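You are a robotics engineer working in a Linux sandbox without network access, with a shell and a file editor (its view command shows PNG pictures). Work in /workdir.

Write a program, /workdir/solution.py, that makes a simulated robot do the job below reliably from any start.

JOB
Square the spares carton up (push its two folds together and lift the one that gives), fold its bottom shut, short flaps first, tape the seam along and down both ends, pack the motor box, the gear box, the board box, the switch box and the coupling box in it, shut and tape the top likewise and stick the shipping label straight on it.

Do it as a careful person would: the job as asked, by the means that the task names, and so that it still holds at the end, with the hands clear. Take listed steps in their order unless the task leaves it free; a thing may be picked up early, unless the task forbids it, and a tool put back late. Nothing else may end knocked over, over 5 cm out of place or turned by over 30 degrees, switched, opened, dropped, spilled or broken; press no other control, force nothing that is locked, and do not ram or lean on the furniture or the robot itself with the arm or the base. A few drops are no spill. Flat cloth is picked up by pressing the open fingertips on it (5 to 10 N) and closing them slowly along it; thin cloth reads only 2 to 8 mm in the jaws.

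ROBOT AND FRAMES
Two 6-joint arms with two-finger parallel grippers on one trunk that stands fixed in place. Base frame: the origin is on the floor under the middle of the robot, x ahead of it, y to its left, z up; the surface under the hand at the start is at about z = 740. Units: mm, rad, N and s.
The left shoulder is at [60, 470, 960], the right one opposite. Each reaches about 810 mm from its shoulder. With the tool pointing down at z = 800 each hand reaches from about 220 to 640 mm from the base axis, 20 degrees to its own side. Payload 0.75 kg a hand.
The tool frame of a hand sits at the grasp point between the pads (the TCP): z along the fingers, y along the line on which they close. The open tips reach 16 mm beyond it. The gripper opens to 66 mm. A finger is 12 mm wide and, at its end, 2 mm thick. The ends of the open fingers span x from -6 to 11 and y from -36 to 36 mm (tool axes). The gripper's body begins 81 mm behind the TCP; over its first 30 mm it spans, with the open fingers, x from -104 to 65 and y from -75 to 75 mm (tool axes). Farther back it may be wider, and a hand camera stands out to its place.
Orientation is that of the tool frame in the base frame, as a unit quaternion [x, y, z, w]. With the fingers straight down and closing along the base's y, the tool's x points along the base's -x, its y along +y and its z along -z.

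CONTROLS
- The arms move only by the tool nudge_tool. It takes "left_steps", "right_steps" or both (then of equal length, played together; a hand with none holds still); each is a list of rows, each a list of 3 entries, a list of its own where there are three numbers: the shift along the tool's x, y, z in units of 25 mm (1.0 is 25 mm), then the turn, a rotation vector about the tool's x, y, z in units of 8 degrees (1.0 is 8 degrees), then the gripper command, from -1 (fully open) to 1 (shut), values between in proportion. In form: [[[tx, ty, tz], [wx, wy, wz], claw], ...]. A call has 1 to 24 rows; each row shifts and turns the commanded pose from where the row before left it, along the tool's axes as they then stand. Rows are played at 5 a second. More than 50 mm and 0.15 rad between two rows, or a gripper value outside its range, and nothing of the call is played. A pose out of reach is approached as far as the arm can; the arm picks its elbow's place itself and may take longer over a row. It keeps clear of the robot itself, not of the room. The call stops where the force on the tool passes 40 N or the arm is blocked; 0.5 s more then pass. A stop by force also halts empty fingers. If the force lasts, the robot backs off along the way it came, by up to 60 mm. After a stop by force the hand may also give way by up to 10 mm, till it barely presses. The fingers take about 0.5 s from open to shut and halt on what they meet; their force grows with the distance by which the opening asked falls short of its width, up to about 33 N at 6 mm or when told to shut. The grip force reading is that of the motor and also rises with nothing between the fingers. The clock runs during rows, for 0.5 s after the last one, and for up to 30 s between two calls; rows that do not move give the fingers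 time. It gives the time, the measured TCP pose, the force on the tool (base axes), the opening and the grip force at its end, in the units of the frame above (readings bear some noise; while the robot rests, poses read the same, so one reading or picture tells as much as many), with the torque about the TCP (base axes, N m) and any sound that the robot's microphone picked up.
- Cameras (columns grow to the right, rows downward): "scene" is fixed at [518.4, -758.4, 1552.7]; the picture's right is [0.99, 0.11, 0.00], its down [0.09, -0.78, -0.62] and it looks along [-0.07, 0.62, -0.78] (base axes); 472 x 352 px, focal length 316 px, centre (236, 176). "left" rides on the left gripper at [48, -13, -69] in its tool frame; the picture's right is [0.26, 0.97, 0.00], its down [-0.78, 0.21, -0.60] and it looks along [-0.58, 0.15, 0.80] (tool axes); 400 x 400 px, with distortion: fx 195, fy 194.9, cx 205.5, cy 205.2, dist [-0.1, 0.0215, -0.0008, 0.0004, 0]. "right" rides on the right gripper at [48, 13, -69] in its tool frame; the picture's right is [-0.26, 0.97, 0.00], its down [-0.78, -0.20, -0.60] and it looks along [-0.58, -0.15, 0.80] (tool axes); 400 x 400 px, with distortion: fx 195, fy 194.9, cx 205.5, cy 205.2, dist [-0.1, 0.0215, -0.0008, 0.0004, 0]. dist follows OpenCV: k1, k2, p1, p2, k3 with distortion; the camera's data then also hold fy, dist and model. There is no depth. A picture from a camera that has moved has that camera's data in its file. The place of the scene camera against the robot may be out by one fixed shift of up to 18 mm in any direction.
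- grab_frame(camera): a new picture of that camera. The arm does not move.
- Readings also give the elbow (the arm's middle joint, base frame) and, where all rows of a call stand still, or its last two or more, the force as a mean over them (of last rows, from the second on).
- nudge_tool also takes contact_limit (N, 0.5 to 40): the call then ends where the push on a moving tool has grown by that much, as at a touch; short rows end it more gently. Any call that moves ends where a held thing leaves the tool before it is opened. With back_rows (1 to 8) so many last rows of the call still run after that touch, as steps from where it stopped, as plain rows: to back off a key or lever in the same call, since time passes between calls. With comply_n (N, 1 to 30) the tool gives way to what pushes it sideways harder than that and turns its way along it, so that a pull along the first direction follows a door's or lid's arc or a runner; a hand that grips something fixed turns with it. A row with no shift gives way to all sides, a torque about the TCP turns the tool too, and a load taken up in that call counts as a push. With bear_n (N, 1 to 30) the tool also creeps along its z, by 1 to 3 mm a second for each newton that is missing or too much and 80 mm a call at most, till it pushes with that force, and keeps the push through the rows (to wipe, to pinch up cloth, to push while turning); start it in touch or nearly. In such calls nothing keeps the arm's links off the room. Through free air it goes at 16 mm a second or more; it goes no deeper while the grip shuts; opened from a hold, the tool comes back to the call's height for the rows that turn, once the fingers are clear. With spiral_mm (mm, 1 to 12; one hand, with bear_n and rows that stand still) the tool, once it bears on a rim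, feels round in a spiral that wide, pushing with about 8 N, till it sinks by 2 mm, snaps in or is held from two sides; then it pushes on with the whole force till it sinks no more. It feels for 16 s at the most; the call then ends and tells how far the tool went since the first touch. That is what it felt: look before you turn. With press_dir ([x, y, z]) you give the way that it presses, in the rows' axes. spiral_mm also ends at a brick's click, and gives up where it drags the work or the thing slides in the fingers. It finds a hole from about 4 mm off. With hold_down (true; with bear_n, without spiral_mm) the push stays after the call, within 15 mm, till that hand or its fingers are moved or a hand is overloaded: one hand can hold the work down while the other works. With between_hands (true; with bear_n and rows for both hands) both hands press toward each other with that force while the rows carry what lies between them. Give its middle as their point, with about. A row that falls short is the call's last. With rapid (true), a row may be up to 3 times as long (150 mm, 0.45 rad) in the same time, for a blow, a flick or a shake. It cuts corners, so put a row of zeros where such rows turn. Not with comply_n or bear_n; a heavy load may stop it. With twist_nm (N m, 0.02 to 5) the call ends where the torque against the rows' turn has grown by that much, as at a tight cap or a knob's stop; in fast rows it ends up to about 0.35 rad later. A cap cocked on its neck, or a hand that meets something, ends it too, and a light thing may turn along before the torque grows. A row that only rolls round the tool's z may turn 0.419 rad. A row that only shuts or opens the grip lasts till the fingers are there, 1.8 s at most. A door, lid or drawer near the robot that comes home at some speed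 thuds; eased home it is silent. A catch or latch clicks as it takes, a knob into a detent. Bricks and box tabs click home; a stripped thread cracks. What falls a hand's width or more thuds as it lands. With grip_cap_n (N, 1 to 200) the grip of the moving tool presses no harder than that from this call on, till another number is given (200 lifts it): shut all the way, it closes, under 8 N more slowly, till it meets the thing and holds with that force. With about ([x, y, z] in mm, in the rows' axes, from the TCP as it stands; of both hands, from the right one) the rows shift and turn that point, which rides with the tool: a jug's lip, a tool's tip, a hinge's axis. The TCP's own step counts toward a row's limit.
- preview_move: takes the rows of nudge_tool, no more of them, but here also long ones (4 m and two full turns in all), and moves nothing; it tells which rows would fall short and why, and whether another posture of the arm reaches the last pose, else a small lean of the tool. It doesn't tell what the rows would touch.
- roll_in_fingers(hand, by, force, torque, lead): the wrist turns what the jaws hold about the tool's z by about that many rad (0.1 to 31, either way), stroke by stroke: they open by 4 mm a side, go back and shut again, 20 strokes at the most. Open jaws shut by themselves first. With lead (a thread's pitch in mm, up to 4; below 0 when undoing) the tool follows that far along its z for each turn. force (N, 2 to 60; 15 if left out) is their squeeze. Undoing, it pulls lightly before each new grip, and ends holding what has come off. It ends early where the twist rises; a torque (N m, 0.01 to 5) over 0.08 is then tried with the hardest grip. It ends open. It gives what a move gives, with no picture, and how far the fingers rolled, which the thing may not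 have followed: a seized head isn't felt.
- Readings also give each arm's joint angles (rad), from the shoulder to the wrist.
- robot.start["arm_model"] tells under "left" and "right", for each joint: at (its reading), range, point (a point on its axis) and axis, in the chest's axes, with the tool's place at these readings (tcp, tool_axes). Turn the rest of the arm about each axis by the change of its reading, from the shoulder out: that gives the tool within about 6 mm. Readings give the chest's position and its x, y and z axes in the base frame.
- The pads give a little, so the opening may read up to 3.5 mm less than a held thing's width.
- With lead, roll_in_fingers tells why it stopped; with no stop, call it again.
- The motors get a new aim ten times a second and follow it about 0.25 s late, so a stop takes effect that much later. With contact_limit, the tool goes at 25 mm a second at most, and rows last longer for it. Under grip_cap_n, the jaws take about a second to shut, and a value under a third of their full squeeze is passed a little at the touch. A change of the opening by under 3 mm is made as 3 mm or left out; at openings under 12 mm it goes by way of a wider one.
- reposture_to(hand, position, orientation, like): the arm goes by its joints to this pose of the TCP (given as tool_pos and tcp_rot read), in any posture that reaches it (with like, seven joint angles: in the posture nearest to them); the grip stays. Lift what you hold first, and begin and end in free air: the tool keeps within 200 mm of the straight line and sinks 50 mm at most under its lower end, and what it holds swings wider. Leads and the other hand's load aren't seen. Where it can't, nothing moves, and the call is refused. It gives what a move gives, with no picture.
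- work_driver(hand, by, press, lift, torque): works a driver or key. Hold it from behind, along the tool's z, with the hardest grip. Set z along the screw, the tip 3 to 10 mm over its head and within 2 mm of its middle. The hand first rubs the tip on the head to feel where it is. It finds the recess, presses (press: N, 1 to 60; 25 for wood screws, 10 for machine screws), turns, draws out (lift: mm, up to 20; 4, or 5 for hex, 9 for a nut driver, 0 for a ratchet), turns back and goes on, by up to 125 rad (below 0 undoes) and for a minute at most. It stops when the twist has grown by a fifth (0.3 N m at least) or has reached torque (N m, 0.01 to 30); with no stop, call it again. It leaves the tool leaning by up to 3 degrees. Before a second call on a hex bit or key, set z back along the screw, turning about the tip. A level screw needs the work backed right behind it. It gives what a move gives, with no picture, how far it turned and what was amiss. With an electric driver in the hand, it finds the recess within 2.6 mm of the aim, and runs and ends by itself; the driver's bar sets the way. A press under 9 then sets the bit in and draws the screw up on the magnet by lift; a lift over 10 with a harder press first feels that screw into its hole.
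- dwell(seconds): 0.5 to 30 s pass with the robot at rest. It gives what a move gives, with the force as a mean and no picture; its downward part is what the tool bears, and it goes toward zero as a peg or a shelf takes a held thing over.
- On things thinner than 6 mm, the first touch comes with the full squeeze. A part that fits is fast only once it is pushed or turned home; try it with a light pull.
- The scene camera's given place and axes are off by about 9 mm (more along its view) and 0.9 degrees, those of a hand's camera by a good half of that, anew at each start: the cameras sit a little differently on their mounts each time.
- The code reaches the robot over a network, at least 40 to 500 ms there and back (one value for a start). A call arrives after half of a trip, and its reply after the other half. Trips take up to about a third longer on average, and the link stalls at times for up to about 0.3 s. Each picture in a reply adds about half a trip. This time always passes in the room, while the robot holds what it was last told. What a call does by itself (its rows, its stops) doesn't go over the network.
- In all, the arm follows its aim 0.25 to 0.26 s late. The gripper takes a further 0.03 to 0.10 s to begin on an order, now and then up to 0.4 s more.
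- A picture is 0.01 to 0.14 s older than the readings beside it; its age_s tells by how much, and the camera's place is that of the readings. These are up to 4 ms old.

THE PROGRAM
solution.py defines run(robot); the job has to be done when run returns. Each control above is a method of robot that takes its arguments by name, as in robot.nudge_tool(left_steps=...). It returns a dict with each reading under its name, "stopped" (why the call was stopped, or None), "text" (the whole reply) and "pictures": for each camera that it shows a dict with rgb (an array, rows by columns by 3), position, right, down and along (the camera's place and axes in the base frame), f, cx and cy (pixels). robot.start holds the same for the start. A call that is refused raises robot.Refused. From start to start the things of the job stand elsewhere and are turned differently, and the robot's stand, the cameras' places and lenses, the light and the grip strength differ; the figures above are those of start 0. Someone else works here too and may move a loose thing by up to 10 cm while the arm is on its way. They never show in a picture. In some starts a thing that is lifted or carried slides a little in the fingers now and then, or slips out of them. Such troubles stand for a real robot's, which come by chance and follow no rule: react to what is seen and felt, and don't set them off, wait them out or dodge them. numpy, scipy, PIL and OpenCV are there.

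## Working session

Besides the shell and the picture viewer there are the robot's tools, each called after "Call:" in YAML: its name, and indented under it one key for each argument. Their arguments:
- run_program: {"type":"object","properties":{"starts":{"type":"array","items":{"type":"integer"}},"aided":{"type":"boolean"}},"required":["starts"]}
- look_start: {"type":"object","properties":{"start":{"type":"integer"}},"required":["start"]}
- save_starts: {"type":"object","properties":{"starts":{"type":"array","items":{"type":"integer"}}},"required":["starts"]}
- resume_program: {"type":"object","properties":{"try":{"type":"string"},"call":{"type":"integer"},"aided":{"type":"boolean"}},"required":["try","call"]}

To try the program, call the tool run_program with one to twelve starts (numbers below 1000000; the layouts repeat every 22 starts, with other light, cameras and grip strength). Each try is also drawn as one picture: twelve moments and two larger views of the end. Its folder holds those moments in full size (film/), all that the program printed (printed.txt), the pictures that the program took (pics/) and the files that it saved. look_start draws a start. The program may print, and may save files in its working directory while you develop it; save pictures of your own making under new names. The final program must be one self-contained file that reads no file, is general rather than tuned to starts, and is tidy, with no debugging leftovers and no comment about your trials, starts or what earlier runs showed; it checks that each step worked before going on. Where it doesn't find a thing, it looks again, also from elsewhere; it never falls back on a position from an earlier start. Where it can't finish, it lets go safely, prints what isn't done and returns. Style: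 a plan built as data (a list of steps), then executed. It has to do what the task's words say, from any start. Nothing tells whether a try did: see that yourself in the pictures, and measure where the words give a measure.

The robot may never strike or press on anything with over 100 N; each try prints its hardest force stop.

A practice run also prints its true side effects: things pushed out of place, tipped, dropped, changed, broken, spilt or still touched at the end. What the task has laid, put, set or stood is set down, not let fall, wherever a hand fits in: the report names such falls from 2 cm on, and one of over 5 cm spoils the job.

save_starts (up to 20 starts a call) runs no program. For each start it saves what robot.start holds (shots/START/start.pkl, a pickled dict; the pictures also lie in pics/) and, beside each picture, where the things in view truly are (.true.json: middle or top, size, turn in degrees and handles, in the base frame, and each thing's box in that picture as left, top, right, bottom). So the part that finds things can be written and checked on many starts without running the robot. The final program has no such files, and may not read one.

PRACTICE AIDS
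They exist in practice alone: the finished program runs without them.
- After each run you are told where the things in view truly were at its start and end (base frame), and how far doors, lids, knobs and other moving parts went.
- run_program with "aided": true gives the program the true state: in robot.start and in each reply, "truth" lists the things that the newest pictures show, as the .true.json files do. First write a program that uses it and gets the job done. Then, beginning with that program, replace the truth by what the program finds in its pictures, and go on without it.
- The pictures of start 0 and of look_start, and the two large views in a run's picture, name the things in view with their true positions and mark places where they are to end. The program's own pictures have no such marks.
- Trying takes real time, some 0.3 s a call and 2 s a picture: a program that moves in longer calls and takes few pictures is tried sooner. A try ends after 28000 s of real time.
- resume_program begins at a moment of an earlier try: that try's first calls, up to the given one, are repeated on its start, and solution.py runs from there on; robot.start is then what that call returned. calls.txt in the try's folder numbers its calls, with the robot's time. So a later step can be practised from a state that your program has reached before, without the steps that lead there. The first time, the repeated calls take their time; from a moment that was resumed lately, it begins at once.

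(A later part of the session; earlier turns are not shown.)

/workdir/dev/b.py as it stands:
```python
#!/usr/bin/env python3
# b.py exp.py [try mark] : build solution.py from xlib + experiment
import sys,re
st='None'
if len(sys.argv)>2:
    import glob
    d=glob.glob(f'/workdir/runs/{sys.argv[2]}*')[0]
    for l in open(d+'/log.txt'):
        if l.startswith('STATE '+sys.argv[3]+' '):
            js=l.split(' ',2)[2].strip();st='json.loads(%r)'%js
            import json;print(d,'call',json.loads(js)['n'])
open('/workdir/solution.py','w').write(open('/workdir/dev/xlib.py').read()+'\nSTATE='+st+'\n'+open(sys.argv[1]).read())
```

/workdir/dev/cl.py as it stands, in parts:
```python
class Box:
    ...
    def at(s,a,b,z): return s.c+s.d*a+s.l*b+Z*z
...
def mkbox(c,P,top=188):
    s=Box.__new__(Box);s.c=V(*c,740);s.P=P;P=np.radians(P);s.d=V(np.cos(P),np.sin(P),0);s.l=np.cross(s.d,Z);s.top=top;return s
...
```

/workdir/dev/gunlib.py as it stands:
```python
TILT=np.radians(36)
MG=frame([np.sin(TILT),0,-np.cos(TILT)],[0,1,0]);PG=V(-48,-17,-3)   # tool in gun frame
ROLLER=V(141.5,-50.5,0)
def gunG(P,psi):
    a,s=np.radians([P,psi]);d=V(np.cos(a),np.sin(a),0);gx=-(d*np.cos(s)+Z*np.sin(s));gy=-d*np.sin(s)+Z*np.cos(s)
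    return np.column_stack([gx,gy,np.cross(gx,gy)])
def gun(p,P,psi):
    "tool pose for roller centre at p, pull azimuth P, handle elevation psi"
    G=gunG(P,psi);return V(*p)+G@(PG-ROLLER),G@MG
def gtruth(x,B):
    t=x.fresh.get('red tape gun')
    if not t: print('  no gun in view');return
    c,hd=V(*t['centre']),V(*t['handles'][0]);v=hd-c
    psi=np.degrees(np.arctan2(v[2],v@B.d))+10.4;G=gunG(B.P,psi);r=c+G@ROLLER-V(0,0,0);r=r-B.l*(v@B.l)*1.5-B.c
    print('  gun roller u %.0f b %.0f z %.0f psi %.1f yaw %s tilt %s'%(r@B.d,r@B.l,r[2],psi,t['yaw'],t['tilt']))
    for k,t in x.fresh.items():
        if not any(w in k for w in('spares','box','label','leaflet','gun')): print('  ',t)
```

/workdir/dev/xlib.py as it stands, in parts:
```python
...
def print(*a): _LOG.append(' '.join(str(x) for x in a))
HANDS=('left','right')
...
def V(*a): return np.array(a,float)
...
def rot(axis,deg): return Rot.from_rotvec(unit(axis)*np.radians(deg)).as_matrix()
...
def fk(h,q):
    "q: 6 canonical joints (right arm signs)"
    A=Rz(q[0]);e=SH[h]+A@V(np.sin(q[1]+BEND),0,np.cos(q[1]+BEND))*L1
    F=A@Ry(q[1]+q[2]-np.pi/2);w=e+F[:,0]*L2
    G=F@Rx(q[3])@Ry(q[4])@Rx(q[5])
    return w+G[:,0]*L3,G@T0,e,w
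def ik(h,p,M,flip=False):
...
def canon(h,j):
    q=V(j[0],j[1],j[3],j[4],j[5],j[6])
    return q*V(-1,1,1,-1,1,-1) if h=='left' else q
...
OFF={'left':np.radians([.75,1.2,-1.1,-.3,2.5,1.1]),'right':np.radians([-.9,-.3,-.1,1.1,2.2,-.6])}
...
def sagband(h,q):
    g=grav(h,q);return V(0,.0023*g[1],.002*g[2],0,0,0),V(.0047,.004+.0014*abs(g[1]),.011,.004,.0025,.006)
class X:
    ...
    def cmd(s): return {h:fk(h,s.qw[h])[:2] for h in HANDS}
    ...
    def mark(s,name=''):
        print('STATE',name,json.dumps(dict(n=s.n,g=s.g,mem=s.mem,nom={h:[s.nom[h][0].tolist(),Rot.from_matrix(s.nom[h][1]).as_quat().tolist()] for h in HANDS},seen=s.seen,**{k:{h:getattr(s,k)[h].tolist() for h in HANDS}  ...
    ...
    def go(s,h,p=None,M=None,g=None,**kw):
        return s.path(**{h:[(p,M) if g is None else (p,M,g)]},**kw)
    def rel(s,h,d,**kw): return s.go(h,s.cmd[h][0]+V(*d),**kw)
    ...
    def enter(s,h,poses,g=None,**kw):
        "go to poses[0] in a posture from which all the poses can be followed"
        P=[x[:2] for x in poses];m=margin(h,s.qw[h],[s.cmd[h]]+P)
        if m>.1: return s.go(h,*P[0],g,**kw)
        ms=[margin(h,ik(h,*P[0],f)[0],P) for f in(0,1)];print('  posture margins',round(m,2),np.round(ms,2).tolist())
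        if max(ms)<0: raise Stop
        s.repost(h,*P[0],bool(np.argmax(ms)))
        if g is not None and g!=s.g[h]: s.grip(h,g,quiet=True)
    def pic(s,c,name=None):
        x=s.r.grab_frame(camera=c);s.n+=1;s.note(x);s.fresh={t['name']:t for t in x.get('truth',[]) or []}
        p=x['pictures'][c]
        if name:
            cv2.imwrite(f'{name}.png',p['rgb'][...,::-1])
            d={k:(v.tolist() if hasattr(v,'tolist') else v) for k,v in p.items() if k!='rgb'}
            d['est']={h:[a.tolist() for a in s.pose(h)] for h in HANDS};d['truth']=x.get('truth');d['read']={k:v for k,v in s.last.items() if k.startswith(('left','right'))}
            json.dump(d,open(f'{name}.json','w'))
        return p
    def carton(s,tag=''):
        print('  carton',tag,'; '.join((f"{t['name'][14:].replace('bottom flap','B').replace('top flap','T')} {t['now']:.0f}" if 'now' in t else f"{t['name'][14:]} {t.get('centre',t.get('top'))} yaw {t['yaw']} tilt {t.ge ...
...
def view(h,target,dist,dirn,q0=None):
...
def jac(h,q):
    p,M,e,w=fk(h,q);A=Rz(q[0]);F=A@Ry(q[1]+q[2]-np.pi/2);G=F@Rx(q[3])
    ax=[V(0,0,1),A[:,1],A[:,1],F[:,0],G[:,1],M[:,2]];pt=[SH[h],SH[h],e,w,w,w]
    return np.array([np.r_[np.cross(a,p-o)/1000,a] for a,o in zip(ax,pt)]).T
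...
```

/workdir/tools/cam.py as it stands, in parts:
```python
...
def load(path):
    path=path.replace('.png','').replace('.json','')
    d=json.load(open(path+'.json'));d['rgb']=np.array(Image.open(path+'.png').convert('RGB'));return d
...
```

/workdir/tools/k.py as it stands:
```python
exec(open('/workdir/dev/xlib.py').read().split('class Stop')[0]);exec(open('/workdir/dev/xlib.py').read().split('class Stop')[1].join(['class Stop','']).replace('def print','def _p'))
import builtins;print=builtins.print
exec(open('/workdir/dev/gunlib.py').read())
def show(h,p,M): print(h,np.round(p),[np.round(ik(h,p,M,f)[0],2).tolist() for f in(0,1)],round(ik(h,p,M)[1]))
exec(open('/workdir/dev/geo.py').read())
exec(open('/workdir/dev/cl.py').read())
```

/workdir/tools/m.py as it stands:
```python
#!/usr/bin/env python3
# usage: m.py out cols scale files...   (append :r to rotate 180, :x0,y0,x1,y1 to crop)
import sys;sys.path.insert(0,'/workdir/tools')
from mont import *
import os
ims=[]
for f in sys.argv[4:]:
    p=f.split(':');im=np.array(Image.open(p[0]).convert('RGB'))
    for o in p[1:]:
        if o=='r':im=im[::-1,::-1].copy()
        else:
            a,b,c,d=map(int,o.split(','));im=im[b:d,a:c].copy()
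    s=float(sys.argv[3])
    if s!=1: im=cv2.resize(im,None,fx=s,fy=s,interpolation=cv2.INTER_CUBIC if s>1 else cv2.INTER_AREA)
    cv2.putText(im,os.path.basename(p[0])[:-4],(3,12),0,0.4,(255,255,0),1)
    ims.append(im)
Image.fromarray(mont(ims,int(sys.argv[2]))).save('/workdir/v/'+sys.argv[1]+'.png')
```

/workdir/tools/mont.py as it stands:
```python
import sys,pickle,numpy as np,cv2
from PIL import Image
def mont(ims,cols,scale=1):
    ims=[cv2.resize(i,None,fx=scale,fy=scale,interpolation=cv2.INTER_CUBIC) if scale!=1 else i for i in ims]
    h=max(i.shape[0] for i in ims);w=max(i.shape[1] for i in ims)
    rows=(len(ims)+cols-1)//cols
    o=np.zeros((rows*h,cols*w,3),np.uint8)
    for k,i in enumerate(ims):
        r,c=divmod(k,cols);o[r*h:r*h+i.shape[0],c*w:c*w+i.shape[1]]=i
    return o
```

```bash
cd /workdir; dev/p 058 220; python3 tools/m.py a 5 1.8 $(for i in 0 1 2 3 4 5 6 7 8 9; do echo runs/058_start1/s$i.png:110,60,270,220; done)
```

```text
/workdir/runs/058_start1
  box [ 473.  -155.5  740. ] 122.8
#255 r at [ 319.    52.7 1061. ] e [-3.1  5.2 11.2] r [ 0.4 -0.6  1.9] F [ -2.4 -10.6  -1.6] g 22.0 
  gun roller u 135 b -6 z 187 psi 34.8 yaw -53.0 tilt 91
  carton   [401.0, -204.0, 876.0] yaw -57.0 tilt 90; back B 90; front B 90; front T 3; left B 90; left wall 91; right B 90; right wall 91
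#257 r at [ 316.1   64.9 1034.3] e [-2.3  4.3  0.5] r [0.9 1.2 1.2] F [ -1.4 -16.   -3.9] g 21.8 
  gun roller u 137 b -2 z 172 psi 32.1 yaw -54.0 tilt 90
  carton   [401.0, -204.0, 876.0] yaw -57.0 tilt 90; back B 90; front B 90; front T 3; left B 90; left wall 91; right B 90; right wall 91
#259 r at [ 314.8   66.1 1016.8] e [-6.2  5.9 -1.7] r [1.3 1.2 1.4] F [-0.7  2.3  0.7] g 21.8 
  gun roller u 136 b -3 z 157 psi 30.7 yaw -54.0 tilt 90
  carton   [401.0, -204.0, 876.0] yaw -57.0 tilt 90; back B 90; front B 90; front T 3; left B 90; left wall 91; right B 90; right wall 91
#261 r at [ 314.3   66.1 1007.4] e [-11.7   9.9  -1.1] r [1.3 1.3 2.1] F [-2.3  7.1 -0.4] g 21.8 
  gun roller u 135 b -0 z 147 psi 30.8 yaw -53.0 tilt 90
  carton   [401.0, -204.0, 876.0] yaw -57.0 tilt 90; back B 90; front B 90; front T 3; left B 90; left wall 91; right B 90; right wall 91
#263 r at [314.9  64.  991.7] e [-12.1   9.5  -1.9] r [1.4 1.4 2.2] F [-3.   2.8  0.5] g 21.8 
  gun roller u 136 b -1 z 131 psi 31.3 yaw -53.0 tilt 90
  carton   [401.0, -204.0, 876.0] yaw -57.0 tilt 90; back B 90; front B 90; front T 3; left B 90; left wall 91; right B 90; right wall 91
#265 r at [315.   64.3 977.5] e [-12.1   9.8  -1. ] r [1.5 1.5 2.1] F [-2.5  2.3 -0.1] g 21.8 
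  gun roller u 136 b -1 z 116 psi 31.3 yaw -53.0 tilt 90
  carton   [401.0, -204.0, 876.0] yaw -57.0 tilt 90; back B 90; front B 90; front T 3; left B 90; left wall 91; right B 90; right wall 91
#267 r at [324.1  49.1 995.7] e [-12.7   9.7  -2.8] r [1.5 1.3 2.1] F [ 0.3 19.1 -6.5] g 21.9 
  gun roller u 135 b -3 z 117 psi 39.3 yaw -53.0 tilt 90
#269 r at [ 334.8   32.6 1012.9] e [-13.1  10.5  -2.8] r [1.5 1.2 2.3] F [-0.2 18.  -6.5] g 21.9 
  gun roller u 136 b -3 z 120 psi 47.2 yaw -53.0 tilt 91
#271 r at [ 342.5   17.8 1032.3] e [-17.7  14.8   2.4] r [1.9 0.6 2.9] F [-1.  17.6 -3.2] g 21.9 
  gun roller u 142 b -3 z 127 psi 55.7 yaw -52.0 tilt 91
#273 r at [ 352.6    2.1 1047.3] e [-17.7  14.7   6.4] r [2.1 0.5 2.8] F [ 0.5 15.3 -1.9] g 21.9 
  gun roller u 147 b -5 z 133 psi 63.6 yaw -51.0 tilt 91
#275 r at [ 349.6    7.7 1033.5] e [-20.7  20.3  12.6] r [ 2.8 -0.1  3.8] F [-4.5  6.6  6. ] g 22.1 
  gun roller u 156 b -12 z 120 psi 64.0 yaw -56.0 tilt 90
#277 r at [ 349.5   19.  1023.7] e [-4.5  6.4  2.9] r [1.1 0.4 1.3] F [ -2.9 -11.4  -5.7] g 21.9 
  gun roller u 161 b -8 z 110 psi 62.8 yaw -57.0 tilt 90
#279 r at [ 335.2   41.4 1023.2] e [-2.6  3.6  2.3] r [0.8 0.4 1.1] F [ -3.  -13.2  -6.3] g 21.9 
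  gun roller u 187 b -7 z 110 psi 62.8 yaw -57.0 tilt 89
#281 r at [ 318.7   67.2 1024.2] e [-2.9  4.1  3.4] r [1.1 0.7 0.8] F [ -2.3 -14.7  -4.8] g 21.9 
  gun roller u 221 b -9 z 111 psi 63.5 yaw -57.0 tilt 89
#283 r at [ 318.3   67.9 1060.1] e [-3.2  4.9 -0.7] r [0.7 0.3 1. ] F [  0.9   3.3 -10. ] g 21.9 
  gun roller u 217 b -8 z 148 psi 62.4 yaw -57.0 tilt 89
#285 r at [ 321.9   61.7 1104.2] e [-3.1  4.   1.2] r [0.9 0.4 1. ] F [-0.6  1.4 -8.8] g 21.9 
  gun roller u 215 b -7 z 191 psi 64.2 yaw -57.0 tilt 90
```

View /workdir/v/a.png

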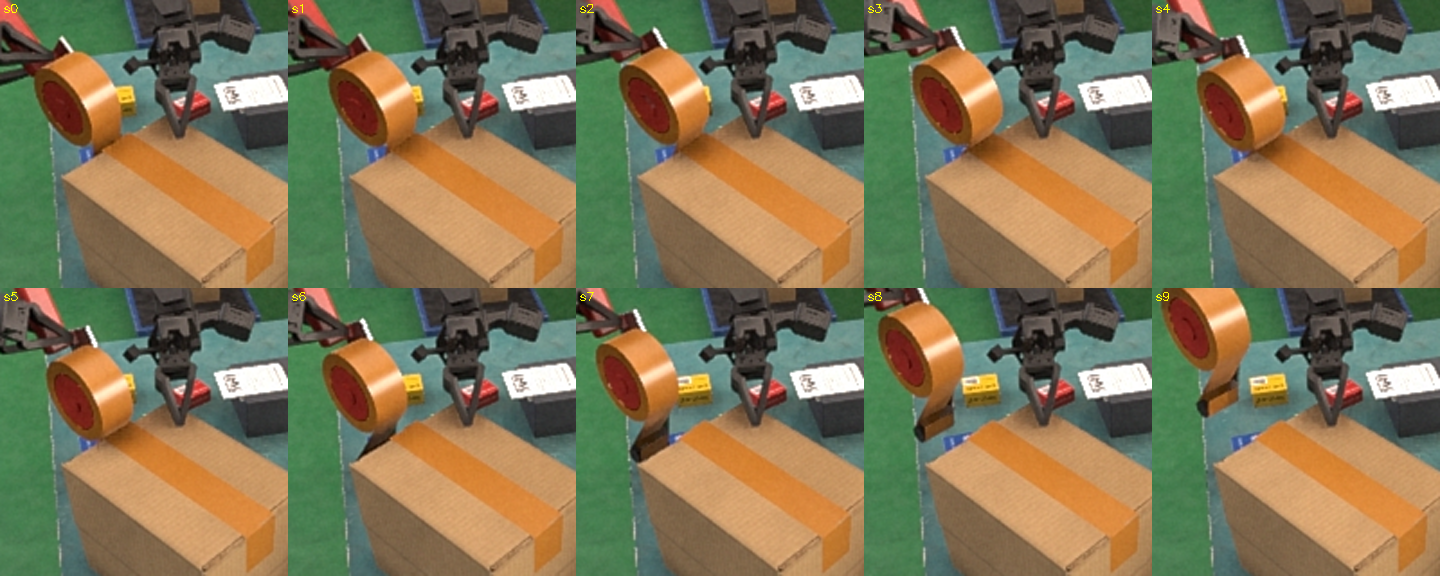

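```bash
cd /workdir; python3 - <<'E'
s=open('dev/xlib.py').read()
s=s.replace("""        p=x['pictures'][c]
""","""        p=x['pictures'][c]
        for l in x['text'].split('\\n'):
            if 'heard' in l: print('   >> (pic)',l)
""")
open('dev/xlib.py','w').write(s)
E
python3 dev/b.py dev/e29.py 058 end; cat runs/058_start1/calls.txt | tail -3; ls runs/058_start1/ runs/058_start1/film; head -c 1500 runs/058_start1/printed.txt
```

```text
/workdir/runs/058_start1 call 286
284 335.0 s grab_frame
285 337.0 s nudge_tool
286 337.1 s grab_frame
runs/058_start1/:
calls.txt
data.json
film
film.png
log.txt
pics
printed.txt
s0.json
s0.png
s1.json
s1.png
s2.json
s2.png
s3.json
s3.png
s4.json
s4.png
s5.json
s5.png
s6.json
s6.png
s7.json
s7.png
s8.json
s8.png
s9.json
s9.png
solution.py

runs/058_start1/film:
00_297s.png
01_312s.png
02_314s.png
03_317s.png
04_319s.png
05_322s.png
06_324s.png
07_327s.png
08_330s.png
09_333s.png
10_335s.png
11_337s.png
```

Call:
resume_program:
  try: "058_start1"
  call: 286
  aided: true

```text
start 1: the program ran to its end; ended at 346 s after 7 calls; force stops 0; side effects: sc gun is still touched; picture: runs/059_start1/film.png
truly, at the start (base frame, mm): motor box middle [375.0, 85.0, 763.0], turned -87.0 degrees; spares carton inside top [445.0, -125.0, 828.0], turned -90.0 degrees; gear box middle [424.0, 287.0, 756.0], turned 179.0 degrees; board box middle [484.0, 161.0, 751.0], turned 162.0 degrees; switch box middle [553.0, 245.0, 753.0], turned -156.0 degrees; coupling box middle [508.0, 78.0, 755.0], turned 30.0 degrees; shipping label middle [645.0, 175.0, 815.0], turned -90.0 degrees; spares carton left bottom flap middle [400.0, -90.0, 749.0], turned to 0.0 degrees (shut 90.0, open 0.0); spares carton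 front bottom flap middle [396.0, -125.0, 742.0], turned to 0.0 degrees (shut 90.0, open 0.0); spares carton left wall middle [490.0, -90.0, 749.0], turned to 2.0 degrees (shut 90.0, open 0.0); spares carton back bottom flap middle [396.0, -295.0, 752.0], turned to 0.0 degrees (shut 90.0, open 0.0); spares carton right bottom flap middle [400.0, -330.0, 745.0], turned to -0.0 degrees (shut 90.0, open 0.0); spares carton back wall middle [490.0, -295.0, 752.0], turned to 178.0 degrees (shut 90.0, open 0.0); spares carton left top flap middle [580.0, -90.0, 749.0], turned to 0.0 degrees (shut 90.0, open 0.0); spares carton front top flap middle [584.0, -125.0, 742.0], turned to 0.0 degrees (shut 90.0, open 0.0); spares carton right wall middle [490.0, -330.0, 745.0], turned to 2.0 degrees (shut 90.0, open 0.0)
truly, at the end (base frame, mm): spares carton middle [401.0, -203.0, 876.0], turned -57.0 degrees; motor box middle [375.0, 85.0, 763.0], turned -87.0 degrees; spares carton inside top [473.0, -155.0, 921.0], turned -57.0 degrees; gear box middle [424.0, 287.0, 756.0], turned 179.0 degrees; switch box middle [553.0, 245.0, 753.0], turned -156.0 degrees; shipping label middle [645.0, 175.0, 815.0], turned -90.0 degrees; red tape gun middle [467.0, -170.0, 1156.0], turned -56.0 degrees; spares carton left wall middle [405.0, -52.0, 876.0], turned to 91.1 degrees (shut 90.0, open 0.0); spares carton left bottom flap middle [429.0, -88.0, 923.0], turned to 90.0 degrees (shut 90.0, open 0.0); spares carton left top flap middle [405.0, -52.0, 787.0], turned to -0.0 degrees (shut 90.0, open 0.0); spares carton back bottom flap middle [507.0, -128.0, 927.0], turned to 90.3 degrees (shut 90.0, open 0.0); spares carton back wall middle [543.0, -104.0, 876.0], turned to 88.9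 degrees (shut 90.0, open 0.0); spares carton front bottom flap middle [437.0, -179.0, 927.0], turned to 90.2 degrees (shut 90.0, open 0.0); spares carton back top flap middle [542.0, -105.0, 783.0], turned to 2.3 degrees (shut 90.0, open 0.0); spares carton right bottom flap middle [515.0, -220.0, 923.0], turned to 90.0 degrees (shut 90.0, open 0.0); spares carton front top flap middle [402.0, -202.0, 783.0], turned to 2.1 degrees (shut 90.0, open 0.0)
truly, parts that move: spares carton left bottom flap turns from 90 (shut) to 0 (open) degrees: 0 at the start, 0 to 90 on the way, 90 at the end; spares carton front bottom flap turns from 90 (shut) to 0 (open) degrees: 0 at the start, 0 to 90.3 on the way, 90.2 at the end; spares carton left wall turns from 90 (shut) to 0 (open) degrees: 2 at the start, 2 to 91.2 on the way, 91.1 at the end; spares carton back bottom flap turns from 90 (shut) to 0 (open) degrees: 0 at the start, 0 to 90.3 on the way, 90.3 at the end; spares carton right bottom flap turns from 90 (shut) to 0 (open) degrees: -0 at the start, -0 to 90 on the way, 90 at the end; spares carton back wall turns from 90 (shut) to 0 (open) degrees: 178 at the start, 88.9 to 178 on the way, 88.9 at the end; spares carton left top flap turns from 90 (shut) to 0 (open) degrees: 0 at the start, 0 to 0 on the way, -0 at the end; spares carton front top flap turns from 90 (shut) to 0 (open) degrees: 0 at the start, 0 to 3.2 on the way, 2.1 at the end
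```

```bash
cd /workdir; dev/p 059 220; python3 tools/m.py a 2 1.5 runs/059_start1/n.png runs/059_start1/z.png
```

```text
/workdir/runs/059_start1
  box [ 473.5 -155.5  740. ] 123.0
#288 r at [ 327.1   41.8 1156.1] e [-0.8  4.2  1.7] r [1.  0.2 0.9] F [ 0.9  3.6 -8.8] g 21.9 
#289 r at [ 445.9 -143.  1181. ] e [0.7 0.1 0.1] r [ 0.4 -0.4  0.2] F [ 6.9 11.1  0.8] g 21.9 
#290 l at [469.1   9.  974.9] e [ 1.4 -0.5 -4.9] r [ 0.1  0.4 -0. ] F [ 13.4 -10.2  -0.6] g 0.0 
#291 l at [406.9  59.6 939.4] e [ 0.8 -0.8 -3.8] r [ 0.5  0.5 -0.2] F [10.5 -8.4 -1.9] g 66.0 
```

View /workdir/v/a.png

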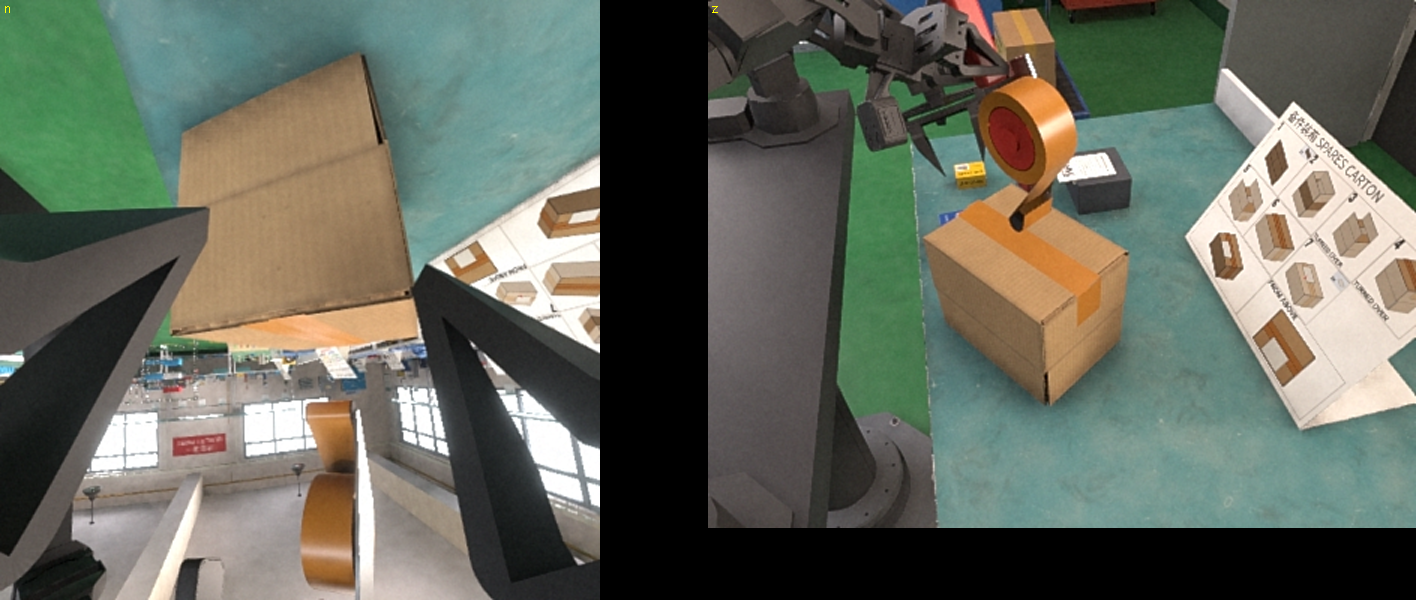

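```bash
cd /workdir; cat > /tmp/kp.py <<'E'
exec(open('tools/k.py').read())
import builtins,glob;print=builtins.print
for h in HANDS:
    rows=[]
    for f in sorted(glob.glob('runs/0[45]*/data.json')):
        D=[d for d in json.load(open(f)) if h in d['want']]
        prev=None
        for d in D:
            q=canon(h,d['read'][h+'_joint angles']);qw=V(*d['want'][h]);sag,band=sagband(h,qw)
            e=qw-OFF[h]-sag+band*V(*d['dir'][h])-q
            tau=jac(h,q).T@np.r_[d['read'][h+'_contact_force'],d['read'][h+'_torque']]
            if prev is not None: rows.append((e-prev[0],tau-prev[1]))
            prev=(e,tau)
    E_=np.array([r[0] for r in rows]);T_=np.array([r[1] for r in rows])
    for j in range(6):
        w=np.ones(len(E_))
        for _ in range(20):
            k=(w*E_[:,j]*T_[:,j]).sum()/(w*E_[:,j]**2).sum();r=T_[:,j]-k*E_[:,j];s=1.5*np.median(abs(r));w=1/(1+(r/s)**2)
        print(h,j,len(E_),'kp %.1f resid %.3f sd tau %.2f'%(k,s,T_[:,j].std()))
E
python3 /tmp/kp.py
```

```text
left 0 63 kp -77.1 resid 0.696 sd tau 1.41
left 1 63 kp -137.2 resid 2.464 sd tau 4.07
left 2 63 kp -217.5 resid 1.951 sd tau 4.00
left 3 63 kp -0.4 resid 0.306 sd tau 0.41
left 4 63 kp -51.1 resid 2.062 sd tau 2.50
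left 5 63 kp -3.1 resid 0.090 sd tau 0.15
right 0 178 kp -70.7 resid 0.573 sd tau 1.42
right 1 178 kp -109.4 resid 1.595 sd tau 3.10
right 2 178 kp -174.0 resid 1.601 sd tau 3.33
right 3 178 kp -32.1 resid 0.364 sd tau 0.60
right 4 178 kp 6.1 resid 1.552 sd tau 2.23
right 5 178 kp -8.3 resid 0.085 sd tau 0.16
```

```bash
cd /workdir; cat dev/cl.py dev/gunlib.py > dev/e31.py; cat >> dev/e31.py <<'E'
def main(x):
    x.pic('scene');B=Box(x);d,l=B.d,B.l;h='right'
    T=lambda u,z,psi,b=-20:gun(B.at(u,b,z)+gunG(B.P,psi)@V(13,6,0),B.P,psi)
    for i,s in enumerate(((118,185,28,-18),(124,188,22,-14),(126,182,16,-12),(116,178,14,-10),(110,170,14,-10),(110,150,14,-10),(110,120,14,-10))):
        x.go(h,*T(*s),v=8);x.pic('scene',f'a{i}');gtruth(x,B);x.carton()
    x.mark('down')
    for i,s in enumerate(((112,120,26,-10),(112,120,34,-10),(112,120,42,-10),(112,120,50,-10),(118,120,58,-10),(170,120,55,-10),(170,200,60,-10))):
        x.go(h,*T(*s),v=8);x.pic('scene',f's{i}');gtruth(x,B)
    x.go(h,*T(160,240,55));x.go(h,*T(-40,260,60));x.rel('left',[-20,60,60])
    p,M=view('left',B.at(124,0,170),200,B.d+B.l*.5+Z*.3);x.enter('left',[(p,M)],g=-1);x.pic('left','n');x.pic('scene','z')
E
python3 dev/b.py dev/e31.py 056 s1; cat > /tmp/g2.py <<'E'
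exec(open('tools/k.py').read())
import builtins;print=builtins.print
B=mkbox((473,-155),123)
T=lambda u,z,psi,b=-20:gun(B.at(u,b,z)+gunG(B.P,psi)@V(13,6,0),B.P,psi)
for s in ((118,185,28,-18),(124,188,22,-14),(126,182,16,-12),(116,178,14,-10),(110,120,14,-10)):
    q,dd=ik('right',*T(*s),True);print(np.round(q,2).tolist(),round(dd),T(*s)[0],fk('right',q)[3])
E
python3 /tmp/g2.py
```

```text
/workdir/runs/056_start1 call 253
[1.44, 0.66, 1.12, 1.82, -1.38, 0.57] 542 [ 321.4   50.9 1042.7] [ 129.4   49.9 1097.8]
[1.46, 0.76, 1.01, 1.77, -1.44, 0.5] 556 [ 315.2   67.8 1030.7] [ 120.4   71.1 1074.7]
[1.47, 0.86, 0.95, 1.72, -1.47, 0.45] 564 [ 310.4   78.9 1008.6] [ 113.4   85.6 1041. ]
[1.47, 0.86, 0.99, 1.69, -1.47, 0.47] 559 [315.9  74.1 999. ] [ 118.4   81.6 1027.4]
[1.46, 0.93, 1.06, 1.67, -1.45, 0.61] 550 [319.2  69.1 941. ] [121.6  76.6 969.4]
```

Call:
resume_program:
  try: "056_start1"
  call: 253
  aided: true

```text
start 1: the program ran to its end; ended at 344 s after 35 calls; force stops 0; side effects: sc gun is still touched; picture: runs/060_start1/film.png
truly, at the start (base frame, mm): motor box middle [375.0, 85.0, 763.0], turned -87.0 degrees; spares carton inside top [445.0, -125.0, 828.0], turned -90.0 degrees; gear box middle [424.0, 287.0, 756.0], turned 179.0 degrees; board box middle [484.0, 161.0, 751.0], turned 162.0 degrees; switch box middle [553.0, 245.0, 753.0], turned -156.0 degrees; coupling box middle [508.0, 78.0, 755.0], turned 30.0 degrees; shipping label middle [645.0, 175.0, 815.0], turned -90.0 degrees; spares carton left bottom flap middle [400.0, -90.0, 749.0], turned to 0.0 degrees (shut 90.0, open 0.0); spares carton front bottom flap middle [396.0, -125.0, 742.0], turned to 0.0 degrees (shut 90.0, open 0.0); spares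 carton left wall middle [490.0, -90.0, 749.0], turned to 2.0 degrees (shut 90.0, open 0.0); spares carton back bottom flap middle [396.0, -295.0, 752.0], turned to 0.0 degrees (shut 90.0, open 0.0); spares carton right bottom flap middle [400.0, -330.0, 745.0], turned to -0.0 degrees (shut 90.0, open 0.0); spares carton back wall middle [490.0, -295.0, 752.0], turned to 178.0 degrees (shut 90.0, open 0.0); spares carton left top flap middle [580.0, -90.0, 749.0], turned to 0.0 degrees (shut 90.0, open 0.0); spares carton front top flap middle [584.0, -125.0, 742.0], turned to 0.0 degrees (shut 90.0, open 0.0); spares carton right wall middle [490.0, -330.0, 745.0], turned to 2.0 degrees (shut 90.0, open 0.0)
truly, at the end (base frame, mm): spares carton middle [401.0, -203.0, 876.0], turned -56.0 degrees; motor box middle [375.0, 85.0, 763.0], turned -87.0 degrees; spares carton inside top [473.0, -155.0, 921.0], turned -56.0 degrees; gear box middle [424.0, 287.0, 756.0], turned 179.0 degrees; shipping label middle [645.0, 175.0, 815.0], turned -90.0 degrees; red tape gun middle [474.0, -180.0, 1147.0], turned -51.0 degrees; spares carton left wall middle [404.0, -52.0, 876.0], turned to 91.2 degrees (shut 90.0, open 0.0); spares carton left bottom flap middle [429.0, -87.0, 923.0], turned to 90.0 degrees (shut 90.0, open 0.0); spares carton left top flap middle [404.0, -52.0, 787.0], turned to -0.0 degrees (shut 90.0, open 0.0); spares carton back bottom flap middle [507.0, -127.0, 927.0], turned to 90.3 degrees (shut 90.0, open 0.0); spares carton back wall middle [543.0, -103.0, 876.0], turned to 88.8 degrees (shut 90.0, open 0.0); spares carton front bottom flap middle [437.0, -179.0, 927.0], turned to 90.2 degrees (shut 90.0, open 0.0); spares carton right bottom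 flap middle [515.0, -219.0, 923.0], turned to 90.0 degrees (shut 90.0, open 0.0); spares carton back top flap middle [542.0, -104.0, 783.0], turned to 1.8 degrees (shut 90.0, open 0.0); spares carton front top flap middle [402.0, -202.0, 783.0], turned to 1.8 degrees (shut 90.0, open 0.0); spares carton right wall middle [540.0, -254.0, 876.0], turned to 91.2 degrees (shut 90.0, open 0.0)
truly, parts that move: spares carton left bottom flap turns from 90 (shut) to 0 (open) degrees: 0 at the start, 0 to 90 on the way, 90 at the end; spares carton front bottom flap turns from 90 (shut) to 0 (open) degrees: 0 at the start, 0 to 90.3 on the way, 90.2 at the end; spares carton left wall turns from 90 (shut) to 0 (open) degrees: 2 at the start, 2 to 91.2 on the way, 91.2 at the end; spares carton back bottom flap turns from 90 (shut) to 0 (open) degrees: 0 at the start, 0 to 90.3 on the way, 90.3 at the end; spares carton right bottom flap turns from 90 (shut) to 0 (open) degrees: -0 at the start, -0 to 90 on the way, 90 at the end; spares carton back wall turns from 90 (shut) to 0 (open) degrees: 178 at the start, 88.8 to 178 on the way, 88.8 at the end; spares carton left top flap turns from 90 (shut) to 0 (open) degrees: 0 at the start, 0 to 0 on the way, -0 at the end; spares carton front top flap turns from 90 (shut) to 0 (open) degrees: 0 at the start, 0 to 3.2 on the way, 1.8 at the end
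```

```bash
cd /workdir; dev/p 060 220 | grep -v carton; python3 tools/m.py a 2 1.5 runs/060_start1/n.png runs/060_start1/z.png
```

```text
/workdir/runs/060_start1
  box [ 473.  -155.5  740. ] 122.8
#255 r at [ 323.6   54.3 1051.2] e [1.4 3.3 8.5] r [ 0.4 -0.2  1.1] F [ -0.4 -13.9  -1.1] g 21.9 
  gun roller u 113 b 1 z 201 psi 26.9 yaw -52.0 tilt 92
#257 r at [ 311.2   74.3 1033.9] e [-4.9  6.3  3.1] r [0.8 0.5 1.8] F [ -1.5 -15.9  -2.9] g 21.9 
  gun roller u 128 b 6 z 194 psi 22.6 yaw -52.0 tilt 91
#259 r at [ 303.3   87.3 1011.9] e [-7.9  8.3  3.3] r [0.8 0.6 2. ] F [ -1.4 -15.   -1.2] g 21.9 
  gun roller u 134 b 5 z 189 psi 16.5 yaw -52.0 tilt 91
#261 r at [298.9  87.2 997.5] e [-17.9  13.   -1.5] r [1.5 1.3 3. ] F [-4.   5.3  1.3] g 21.9 
   >> heard: rip
  gun roller u 136 b 5 z 178 psi 15.3 yaw -51.0 tilt 91
#263 r at [298.4  85.1 987.3] e [-21.6  15.9  -3.7] r [1.4 1.4 3.7] F [-3.5 26.2 -8.6] g 21.9 
   >> heard: rip
  gun roller u 135 b 5 z 166 psi 15.8 yaw -50.0 tilt 91
#265 r at [298.2  84.6 969. ] e [-21.8  15.4  -2.1] r [1.4 1.7 3.8] F [-5.3  0.7 -0.2] g 21.9 
   >> heard: rip
  gun roller u 135 b 5 z 148 psi 15.8 yaw -50.0 tilt 91
#267 r at [298.3  84.3 939.5] e [-21.8  15.1  -1.5] r [1.4 1.6 3.7] F [-3.7  5.   0. ] g 21.9 
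  gun roller u 135 b 2 z 120 psi 15.9 yaw -50.0 tilt 91
#269 r at [310.3  68.3 970.8] e [-19.6  14.6  -2.1] r [1.7 1.4 3.2] F [-2.  20.5 -7.3] g 21.9 
  gun roller u 134 b 2 z 119 psi 27.6 yaw -51.0 tilt 92
#271 r at [320.1  54.2 990.1] e [-19.2  14.9  -1.3] r [1.7 1.3 3. ] F [-1.1 20.9 -7.1] g 21.9 
  gun roller u 135 b 0 z 118 psi 36.1 yaw -51.0 tilt 92
#273 r at [ 330.9   37.6 1006. ] e [-18.8  14.6  -1.5] r [2.1 1.4 2.8] F [-0.8 17.9 -6.4] g 21.9 
  gun roller u 134 b -0 z 118 psi 44.4 yaw -50.0 tilt 93
#275 r at [ 337.9   23.4 1023.2] e [-23.6  18.6   2.6] r [2.2 0.9 3.8] F [-1.5 17.6 -3.2] g 21.9 
  gun roller u 141 b 1 z 122 psi 52.3 yaw -48.0 tilt 93
#277 r at [ 348.6    9.1 1037.4] e [-22.1  18.7   6.8] r [2.5 0.2 3.6] F [-0.9 15.9 -1. ] g 21.9 
  gun roller u 150 b -1 z 126 psi 61.5 yaw -48.0 tilt 93
#279 r at [ 335.1   45.7 1027.5] e [-2.7  4.2  0.3] r [1.2 0.7 1. ] F [ -3.  -13.7  -6. ] g 21.9 
  gun roller u 176 b -0 z 119 psi 57.8 yaw -53.0 tilt 92
#281 r at [ 344.6   32.5 1112.2] e [-1.3  3.4 -0.4] r [0.6 0.4 0.9] F [-0.2  3.6 -9.4] g 21.9 
  gun roller u 170 b 3 z 201 psi 61.4 yaw -52.0 tilt 92
#283 r at [ 333.2   30.6 1149.2] e [-1.5  2.9  2. ] r [1.1 0.3 1.1] F [ -2.8 -14.4  -9.9] g 21.9 
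   >> heard: snap
#284 r at [ 452.  -153.4 1172.7] e [ 0.8 -0.5  0.1] r [ 0.5 -0.3  0.3] F [ 7.1  9.7 -0.9] g 21.9 
#285 l at [469.8  10.  978.6] e [ 2.1  0.5 -1.3] r [0.1 0.4 0.1] F [12.  -9.9  0.6] g 0.0 
#286 l at [407.   62.1 938.9] e [ 0.6  1.5 -4.3] r [ 0.4  0.4 -0.2] F [ 8.8 -7.7 -1.2] g 66.0 
```

View /workdir/v/a.png

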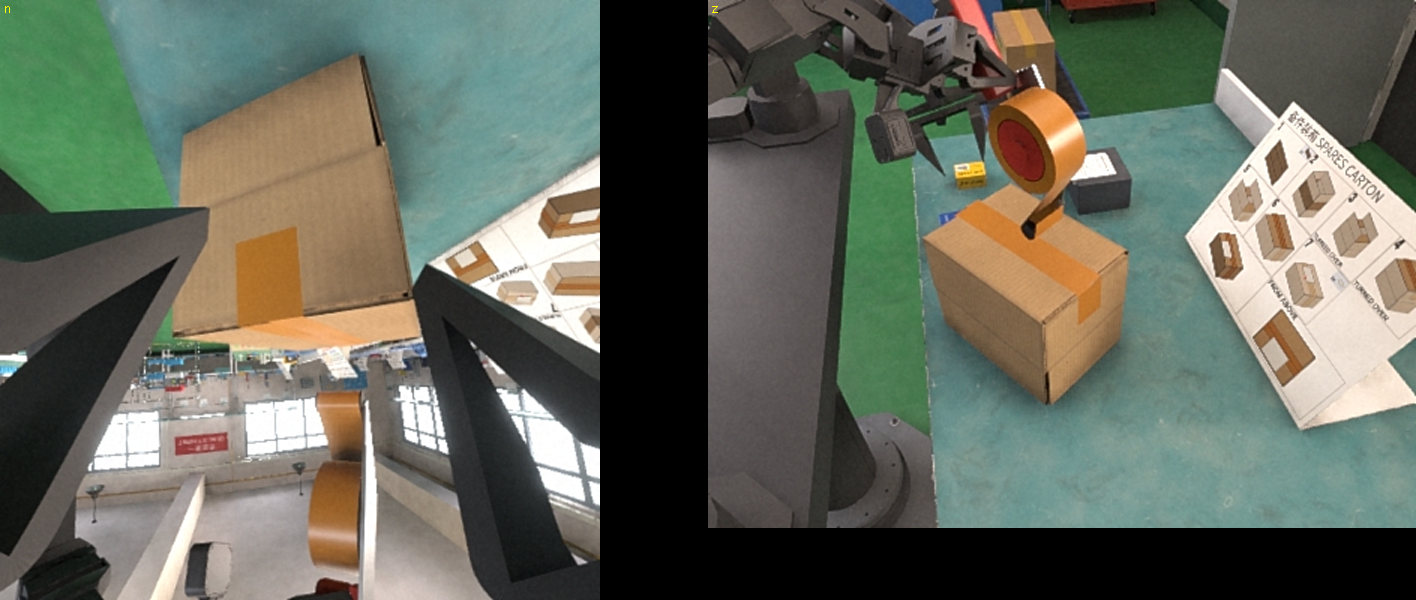

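```bash
cd /workdir
python3 tools/m.py a 5 3 $(for i in 2 3 4 5 6; do echo runs/058_start1/s$i.png:135,85,225,175; done) $(for i in 5 6 7 8 9; do echo runs/056_start1/s$i.png:135,85,225,175; done) $(for i in 2 3 4 5 6; do echo runs/060_start1/s$i.png:135,85,225,175; done)
```

```text
(no output)
```

View /workdir/v/a.png

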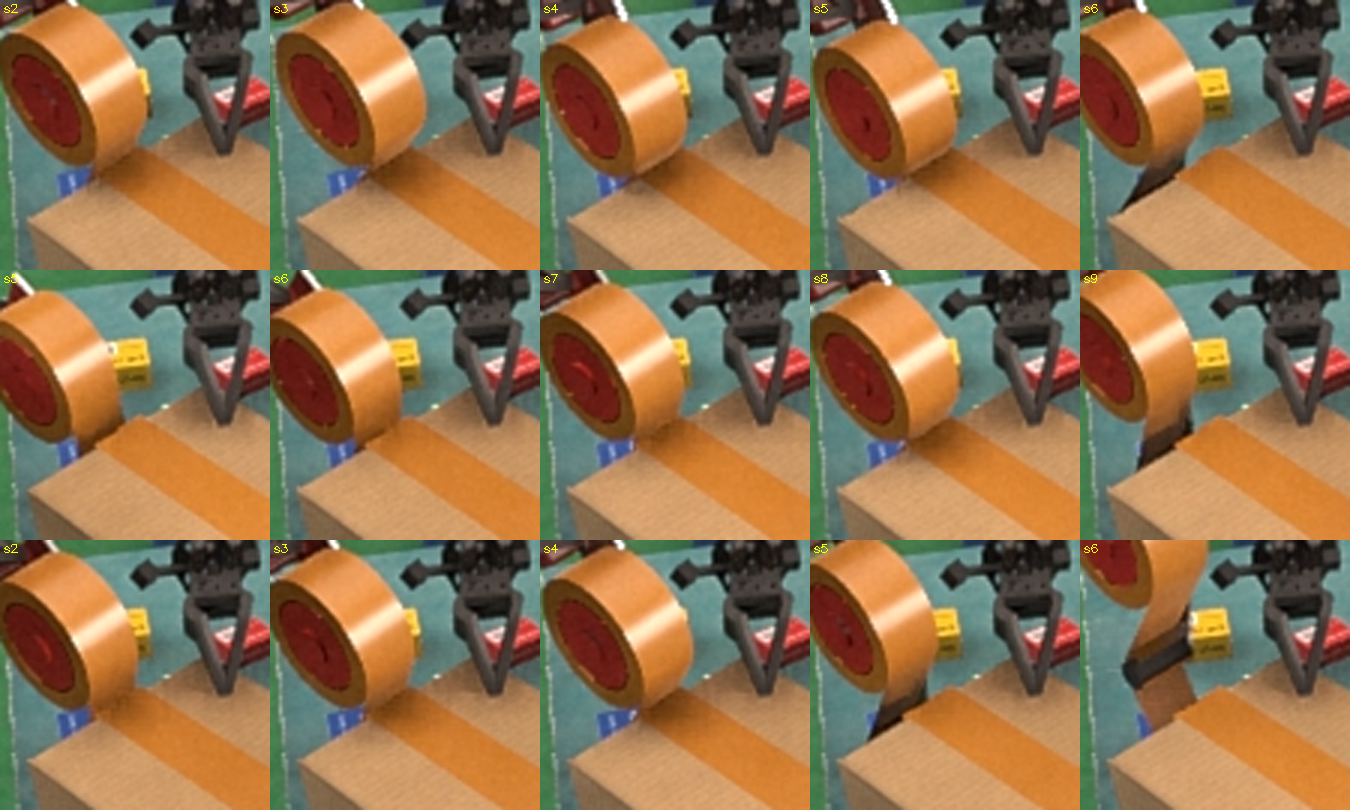

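```bash
cd /workdir; cat dev/cl.py dev/gunlib.py > dev/e32.py; cat >> dev/e32.py <<'E'
def main(x):
    x.pic('scene');B=Box(x);d,l=B.d,B.l;h='right'
    def T(u,z,psi,R=np.eye(3),b=-10):
        c=B.at(u,b,z);p,M=gun(c+gunG(B.P,psi)@V(13,6,0),B.P,psi);return c+R@(p-c),R@M
    I=np.eye(3)
    for i,s in enumerate(((150,115,30),(150,115,30,rot(d,25)),(150,115,30,rot(d,-25)),(150,115,35),(150,115,35,rot(Z,-25)),(150,115,35),(145,85,35),(145,85,50),(160,85,58),(175,120,75),(175,120,90),(175,130,50),(190,130,50),(200,130,50),(210,130,55),(220,130,55),(230,130,58),(240,130,60))):
        try: x.go(h,*T(*s),v=12)
        except Stop: continue
        x.pic('scene');gtruth(x,B)
E
python3 dev/b.py dev/e32.py 060 down
```

```text
/workdir/runs/060_start1 call 268
```

Call:
resume_program:
  try: "060_start1"
  call: 268
  aided: true

```text
start 1: the program ran to its end; ended at 346 s after 33 calls; force stops 0; side effects: sc carton back bottom is still touched; sc gun is still touched; picture: runs/061_start1/film.png
truly, at the start (base frame, mm): motor box middle [375.0, 85.0, 763.0], turned -87.0 degrees; spares carton inside top [445.0, -125.0, 828.0], turned -90.0 degrees; gear box middle [424.0, 287.0, 756.0], turned 179.0 degrees; board box middle [484.0, 161.0, 751.0], turned 162.0 degrees; switch box middle [553.0, 245.0, 753.0], turned -156.0 degrees; coupling box middle [508.0, 78.0, 755.0], turned 30.0 degrees; shipping label middle [645.0, 175.0, 815.0], turned -90.0 degrees; spares carton left bottom flap middle [400.0, -90.0, 749.0], turned to 0.0 degrees (shut 90.0, open 0.0); spares carton front bottom flap middle [396.0, -125.0, 742.0], turned to 0.0 degrees (shut 90.0, open 0.0); spares carton left wall middle [490.0, -90.0, 749.0], turned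 to 2.0 degrees (shut 90.0, open 0.0); spares carton back bottom flap middle [396.0, -295.0, 752.0], turned to 0.0 degrees (shut 90.0, open 0.0); spares carton right bottom flap middle [400.0, -330.0, 745.0], turned to -0.0 degrees (shut 90.0, open 0.0); spares carton back wall middle [490.0, -295.0, 752.0], turned to 178.0 degrees (shut 90.0, open 0.0); spares carton left top flap middle [580.0, -90.0, 749.0], turned to 0.0 degrees (shut 90.0, open 0.0); spares carton front top flap middle [584.0, -125.0, 742.0], turned to 0.0 degrees (shut 90.0, open 0.0); spares carton right wall middle [490.0, -330.0, 745.0], turned to 2.0 degrees (shut 90.0, open 0.0)
truly, at the end (base frame, mm): spares carton middle [402.0, -205.0, 876.0], turned -57.0 degrees; motor box middle [375.0, 85.0, 763.0], turned -87.0 degrees; spares carton inside top [475.0, -158.0, 921.0], turned -57.0 degrees; gear box middle [424.0, 287.0, 756.0], turned 179.0 degrees; switch box middle [553.0, 245.0, 753.0], turned -156.0 degrees; shipping label middle [645.0, 175.0, 815.0], turned -90.0 degrees; red tape gun middle [322.0, 64.0, 1021.0], turned -56.0 degrees; spares carton left bottom flap middle [432.0, -90.0, 923.0], turned to 90.0 degrees (shut 90.0, open 0.0); spares carton back bottom flap middle [509.0, -131.0, 927.0], turned to 90.3 degrees (shut 90.0, open 0.0); spares carton back wall middle [546.0, -107.0, 876.0], turned to 88.8 degrees (shut 90.0, open 0.0); spares carton left wall middle [407.0, -54.0, 876.0], turned to 91.2 degrees (shut 90.0, open 0.0); spares carton front bottom flap middle [438.0, -181.0, 927.0], turned to 90.2 degrees (shut 90.0, open 0.0); spares carton right bottom flap middle [516.0, -223.0, 923.0], turned to 90.0 degrees (shut 90.0, open 0.0); spares carton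 left top flap middle [407.0, -54.0, 786.0], turned to -0.0 degrees (shut 90.0, open 0.0); spares carton right wall middle [540.0, -258.0, 876.0], turned to 91.2 degrees (shut 90.0, open 0.0); spares carton front top flap middle [403.0, -204.0, 783.0], turned to 2.4 degrees (shut 90.0, open 0.0)
truly, parts that move: spares carton left bottom flap turns from 90 (shut) to 0 (open) degrees: 0 at the start, 0 to 90 on the way, 90 at the end; spares carton front bottom flap turns from 90 (shut) to 0 (open) degrees: 0 at the start, 0 to 90.3 on the way, 90.2 at the end; spares carton left wall turns from 90 (shut) to 0 (open) degrees: 2 at the start, 2 to 91.2 on the way, 91.2 at the end; spares carton back bottom flap turns from 90 (shut) to 0 (open) degrees: 0 at the start, 0 to 90.3 on the way, 90.3 at the end; spares carton right bottom flap turns from 90 (shut) to 0 (open) degrees: -0 at the start, -0 to 90 on the way, 90 at the end; spares carton back wall turns from 90 (shut) to 0 (open) degrees: 178 at the start, 88.8 to 178 on the way, 88.8 at the end; spares carton left top flap turns from 90 (shut) to 0 (open) degrees: 0 at the start, 0 to 0 on the way, -0 at the end; spares carton front top flap turns from 90 (shut) to 0 (open) degrees: 0 at the start, 0 to 3.2 on the way, 2.4 at the end
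```

```bash
cd /workdir; dev/p 061 220 | grep -v "^#"
```

```text
/workdir/runs/061_start1
  box [ 473.5 -156.   740. ] 123.1
  gun roller u 150 b 4 z 114 psi 31.3 yaw -53.0 tilt 92
UNREACHABLE right [347.5  99.8 967.3] 607.0905731435671 [1.37, 1.18, 0.2, 2.17, -1.57, -0.02]
  gun roller u 148 b -29 z 105 psi 29.2 yaw -40.0 tilt 116
  gun roller u 153 b 7 z 115 psi 36.6 yaw -53.0 tilt 92
UNREACHABLE right [349.   78.4 988.6] 606.5870077617723 [1.39, 1.21, 0.2, 1.9, -1.66, 0.38]
  gun roller u 153 b 7 z 116 psi 36.6 yaw -53.0 tilt 92
  gun roller u 148 b 3 z 85 psi 36.2 yaw -53.0 tilt 92
  gun roller u 157 b -2 z 82 psi 51.9 yaw -52.0 tilt 92
  gun roller u 169 b -3 z 87 psi 59.4 yaw -51.0 tilt 92
  gun roller u 181 b 2 z 122 psi 76.8 yaw -44.0 tilt 93
  gun roller u 199 b 1 z 140 psi 92.9 yaw 72.0 tilt 94
  gun roller u 180 b -5 z 131 psi 51.9 yaw -56.0 tilt 90
  gun roller u 193 b -5 z 131 psi 51.9 yaw -56.0 tilt 90
  gun roller u 203 b -6 z 131 psi 51.9 yaw -56.0 tilt 90
  gun roller u 211 b -6 z 129 psi 56.8 yaw -57.0 tilt 90
   >> heard: snap
  gun roller u 225 b -7 z 131 psi 57.2 yaw -56.0 tilt 90
  gun roller u 234 b -8 z 129 psi 59.6 yaw -57.0 tilt 90
  gun roller u 246 b -5 z 131 psi 62.2 yaw -56.0 tilt 90
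```

```bash
cd /workdir
cat dev/cl.py dev/gunlib.py > dev/e33.py; cat >> dev/e33.py <<'E'
def main(x):
    x.pic('scene');B=Box(x);h='left';p,M=x.cmd[h]
    for T in(0,30,60,120,240):
        for i in range(T//30): x.r.dwell(seconds=30);x.n+=1
        x.go(h,p+Z*35,v=12,quiet=True);x.go(h,p+Z*70,v=12,quiet=True);x.pic('scene');x.carton(f'{T} t={x.last["time"]}')
        x.go(h,p+Z*30,v=12,quiet=True);x.go(h,p,v=8,quiet=True);x.pic('scene');x.carton('down')
E
python3 dev/b.py dev/e33.py 048 l
```

```text
/workdir/runs/048_start1 call 199
```

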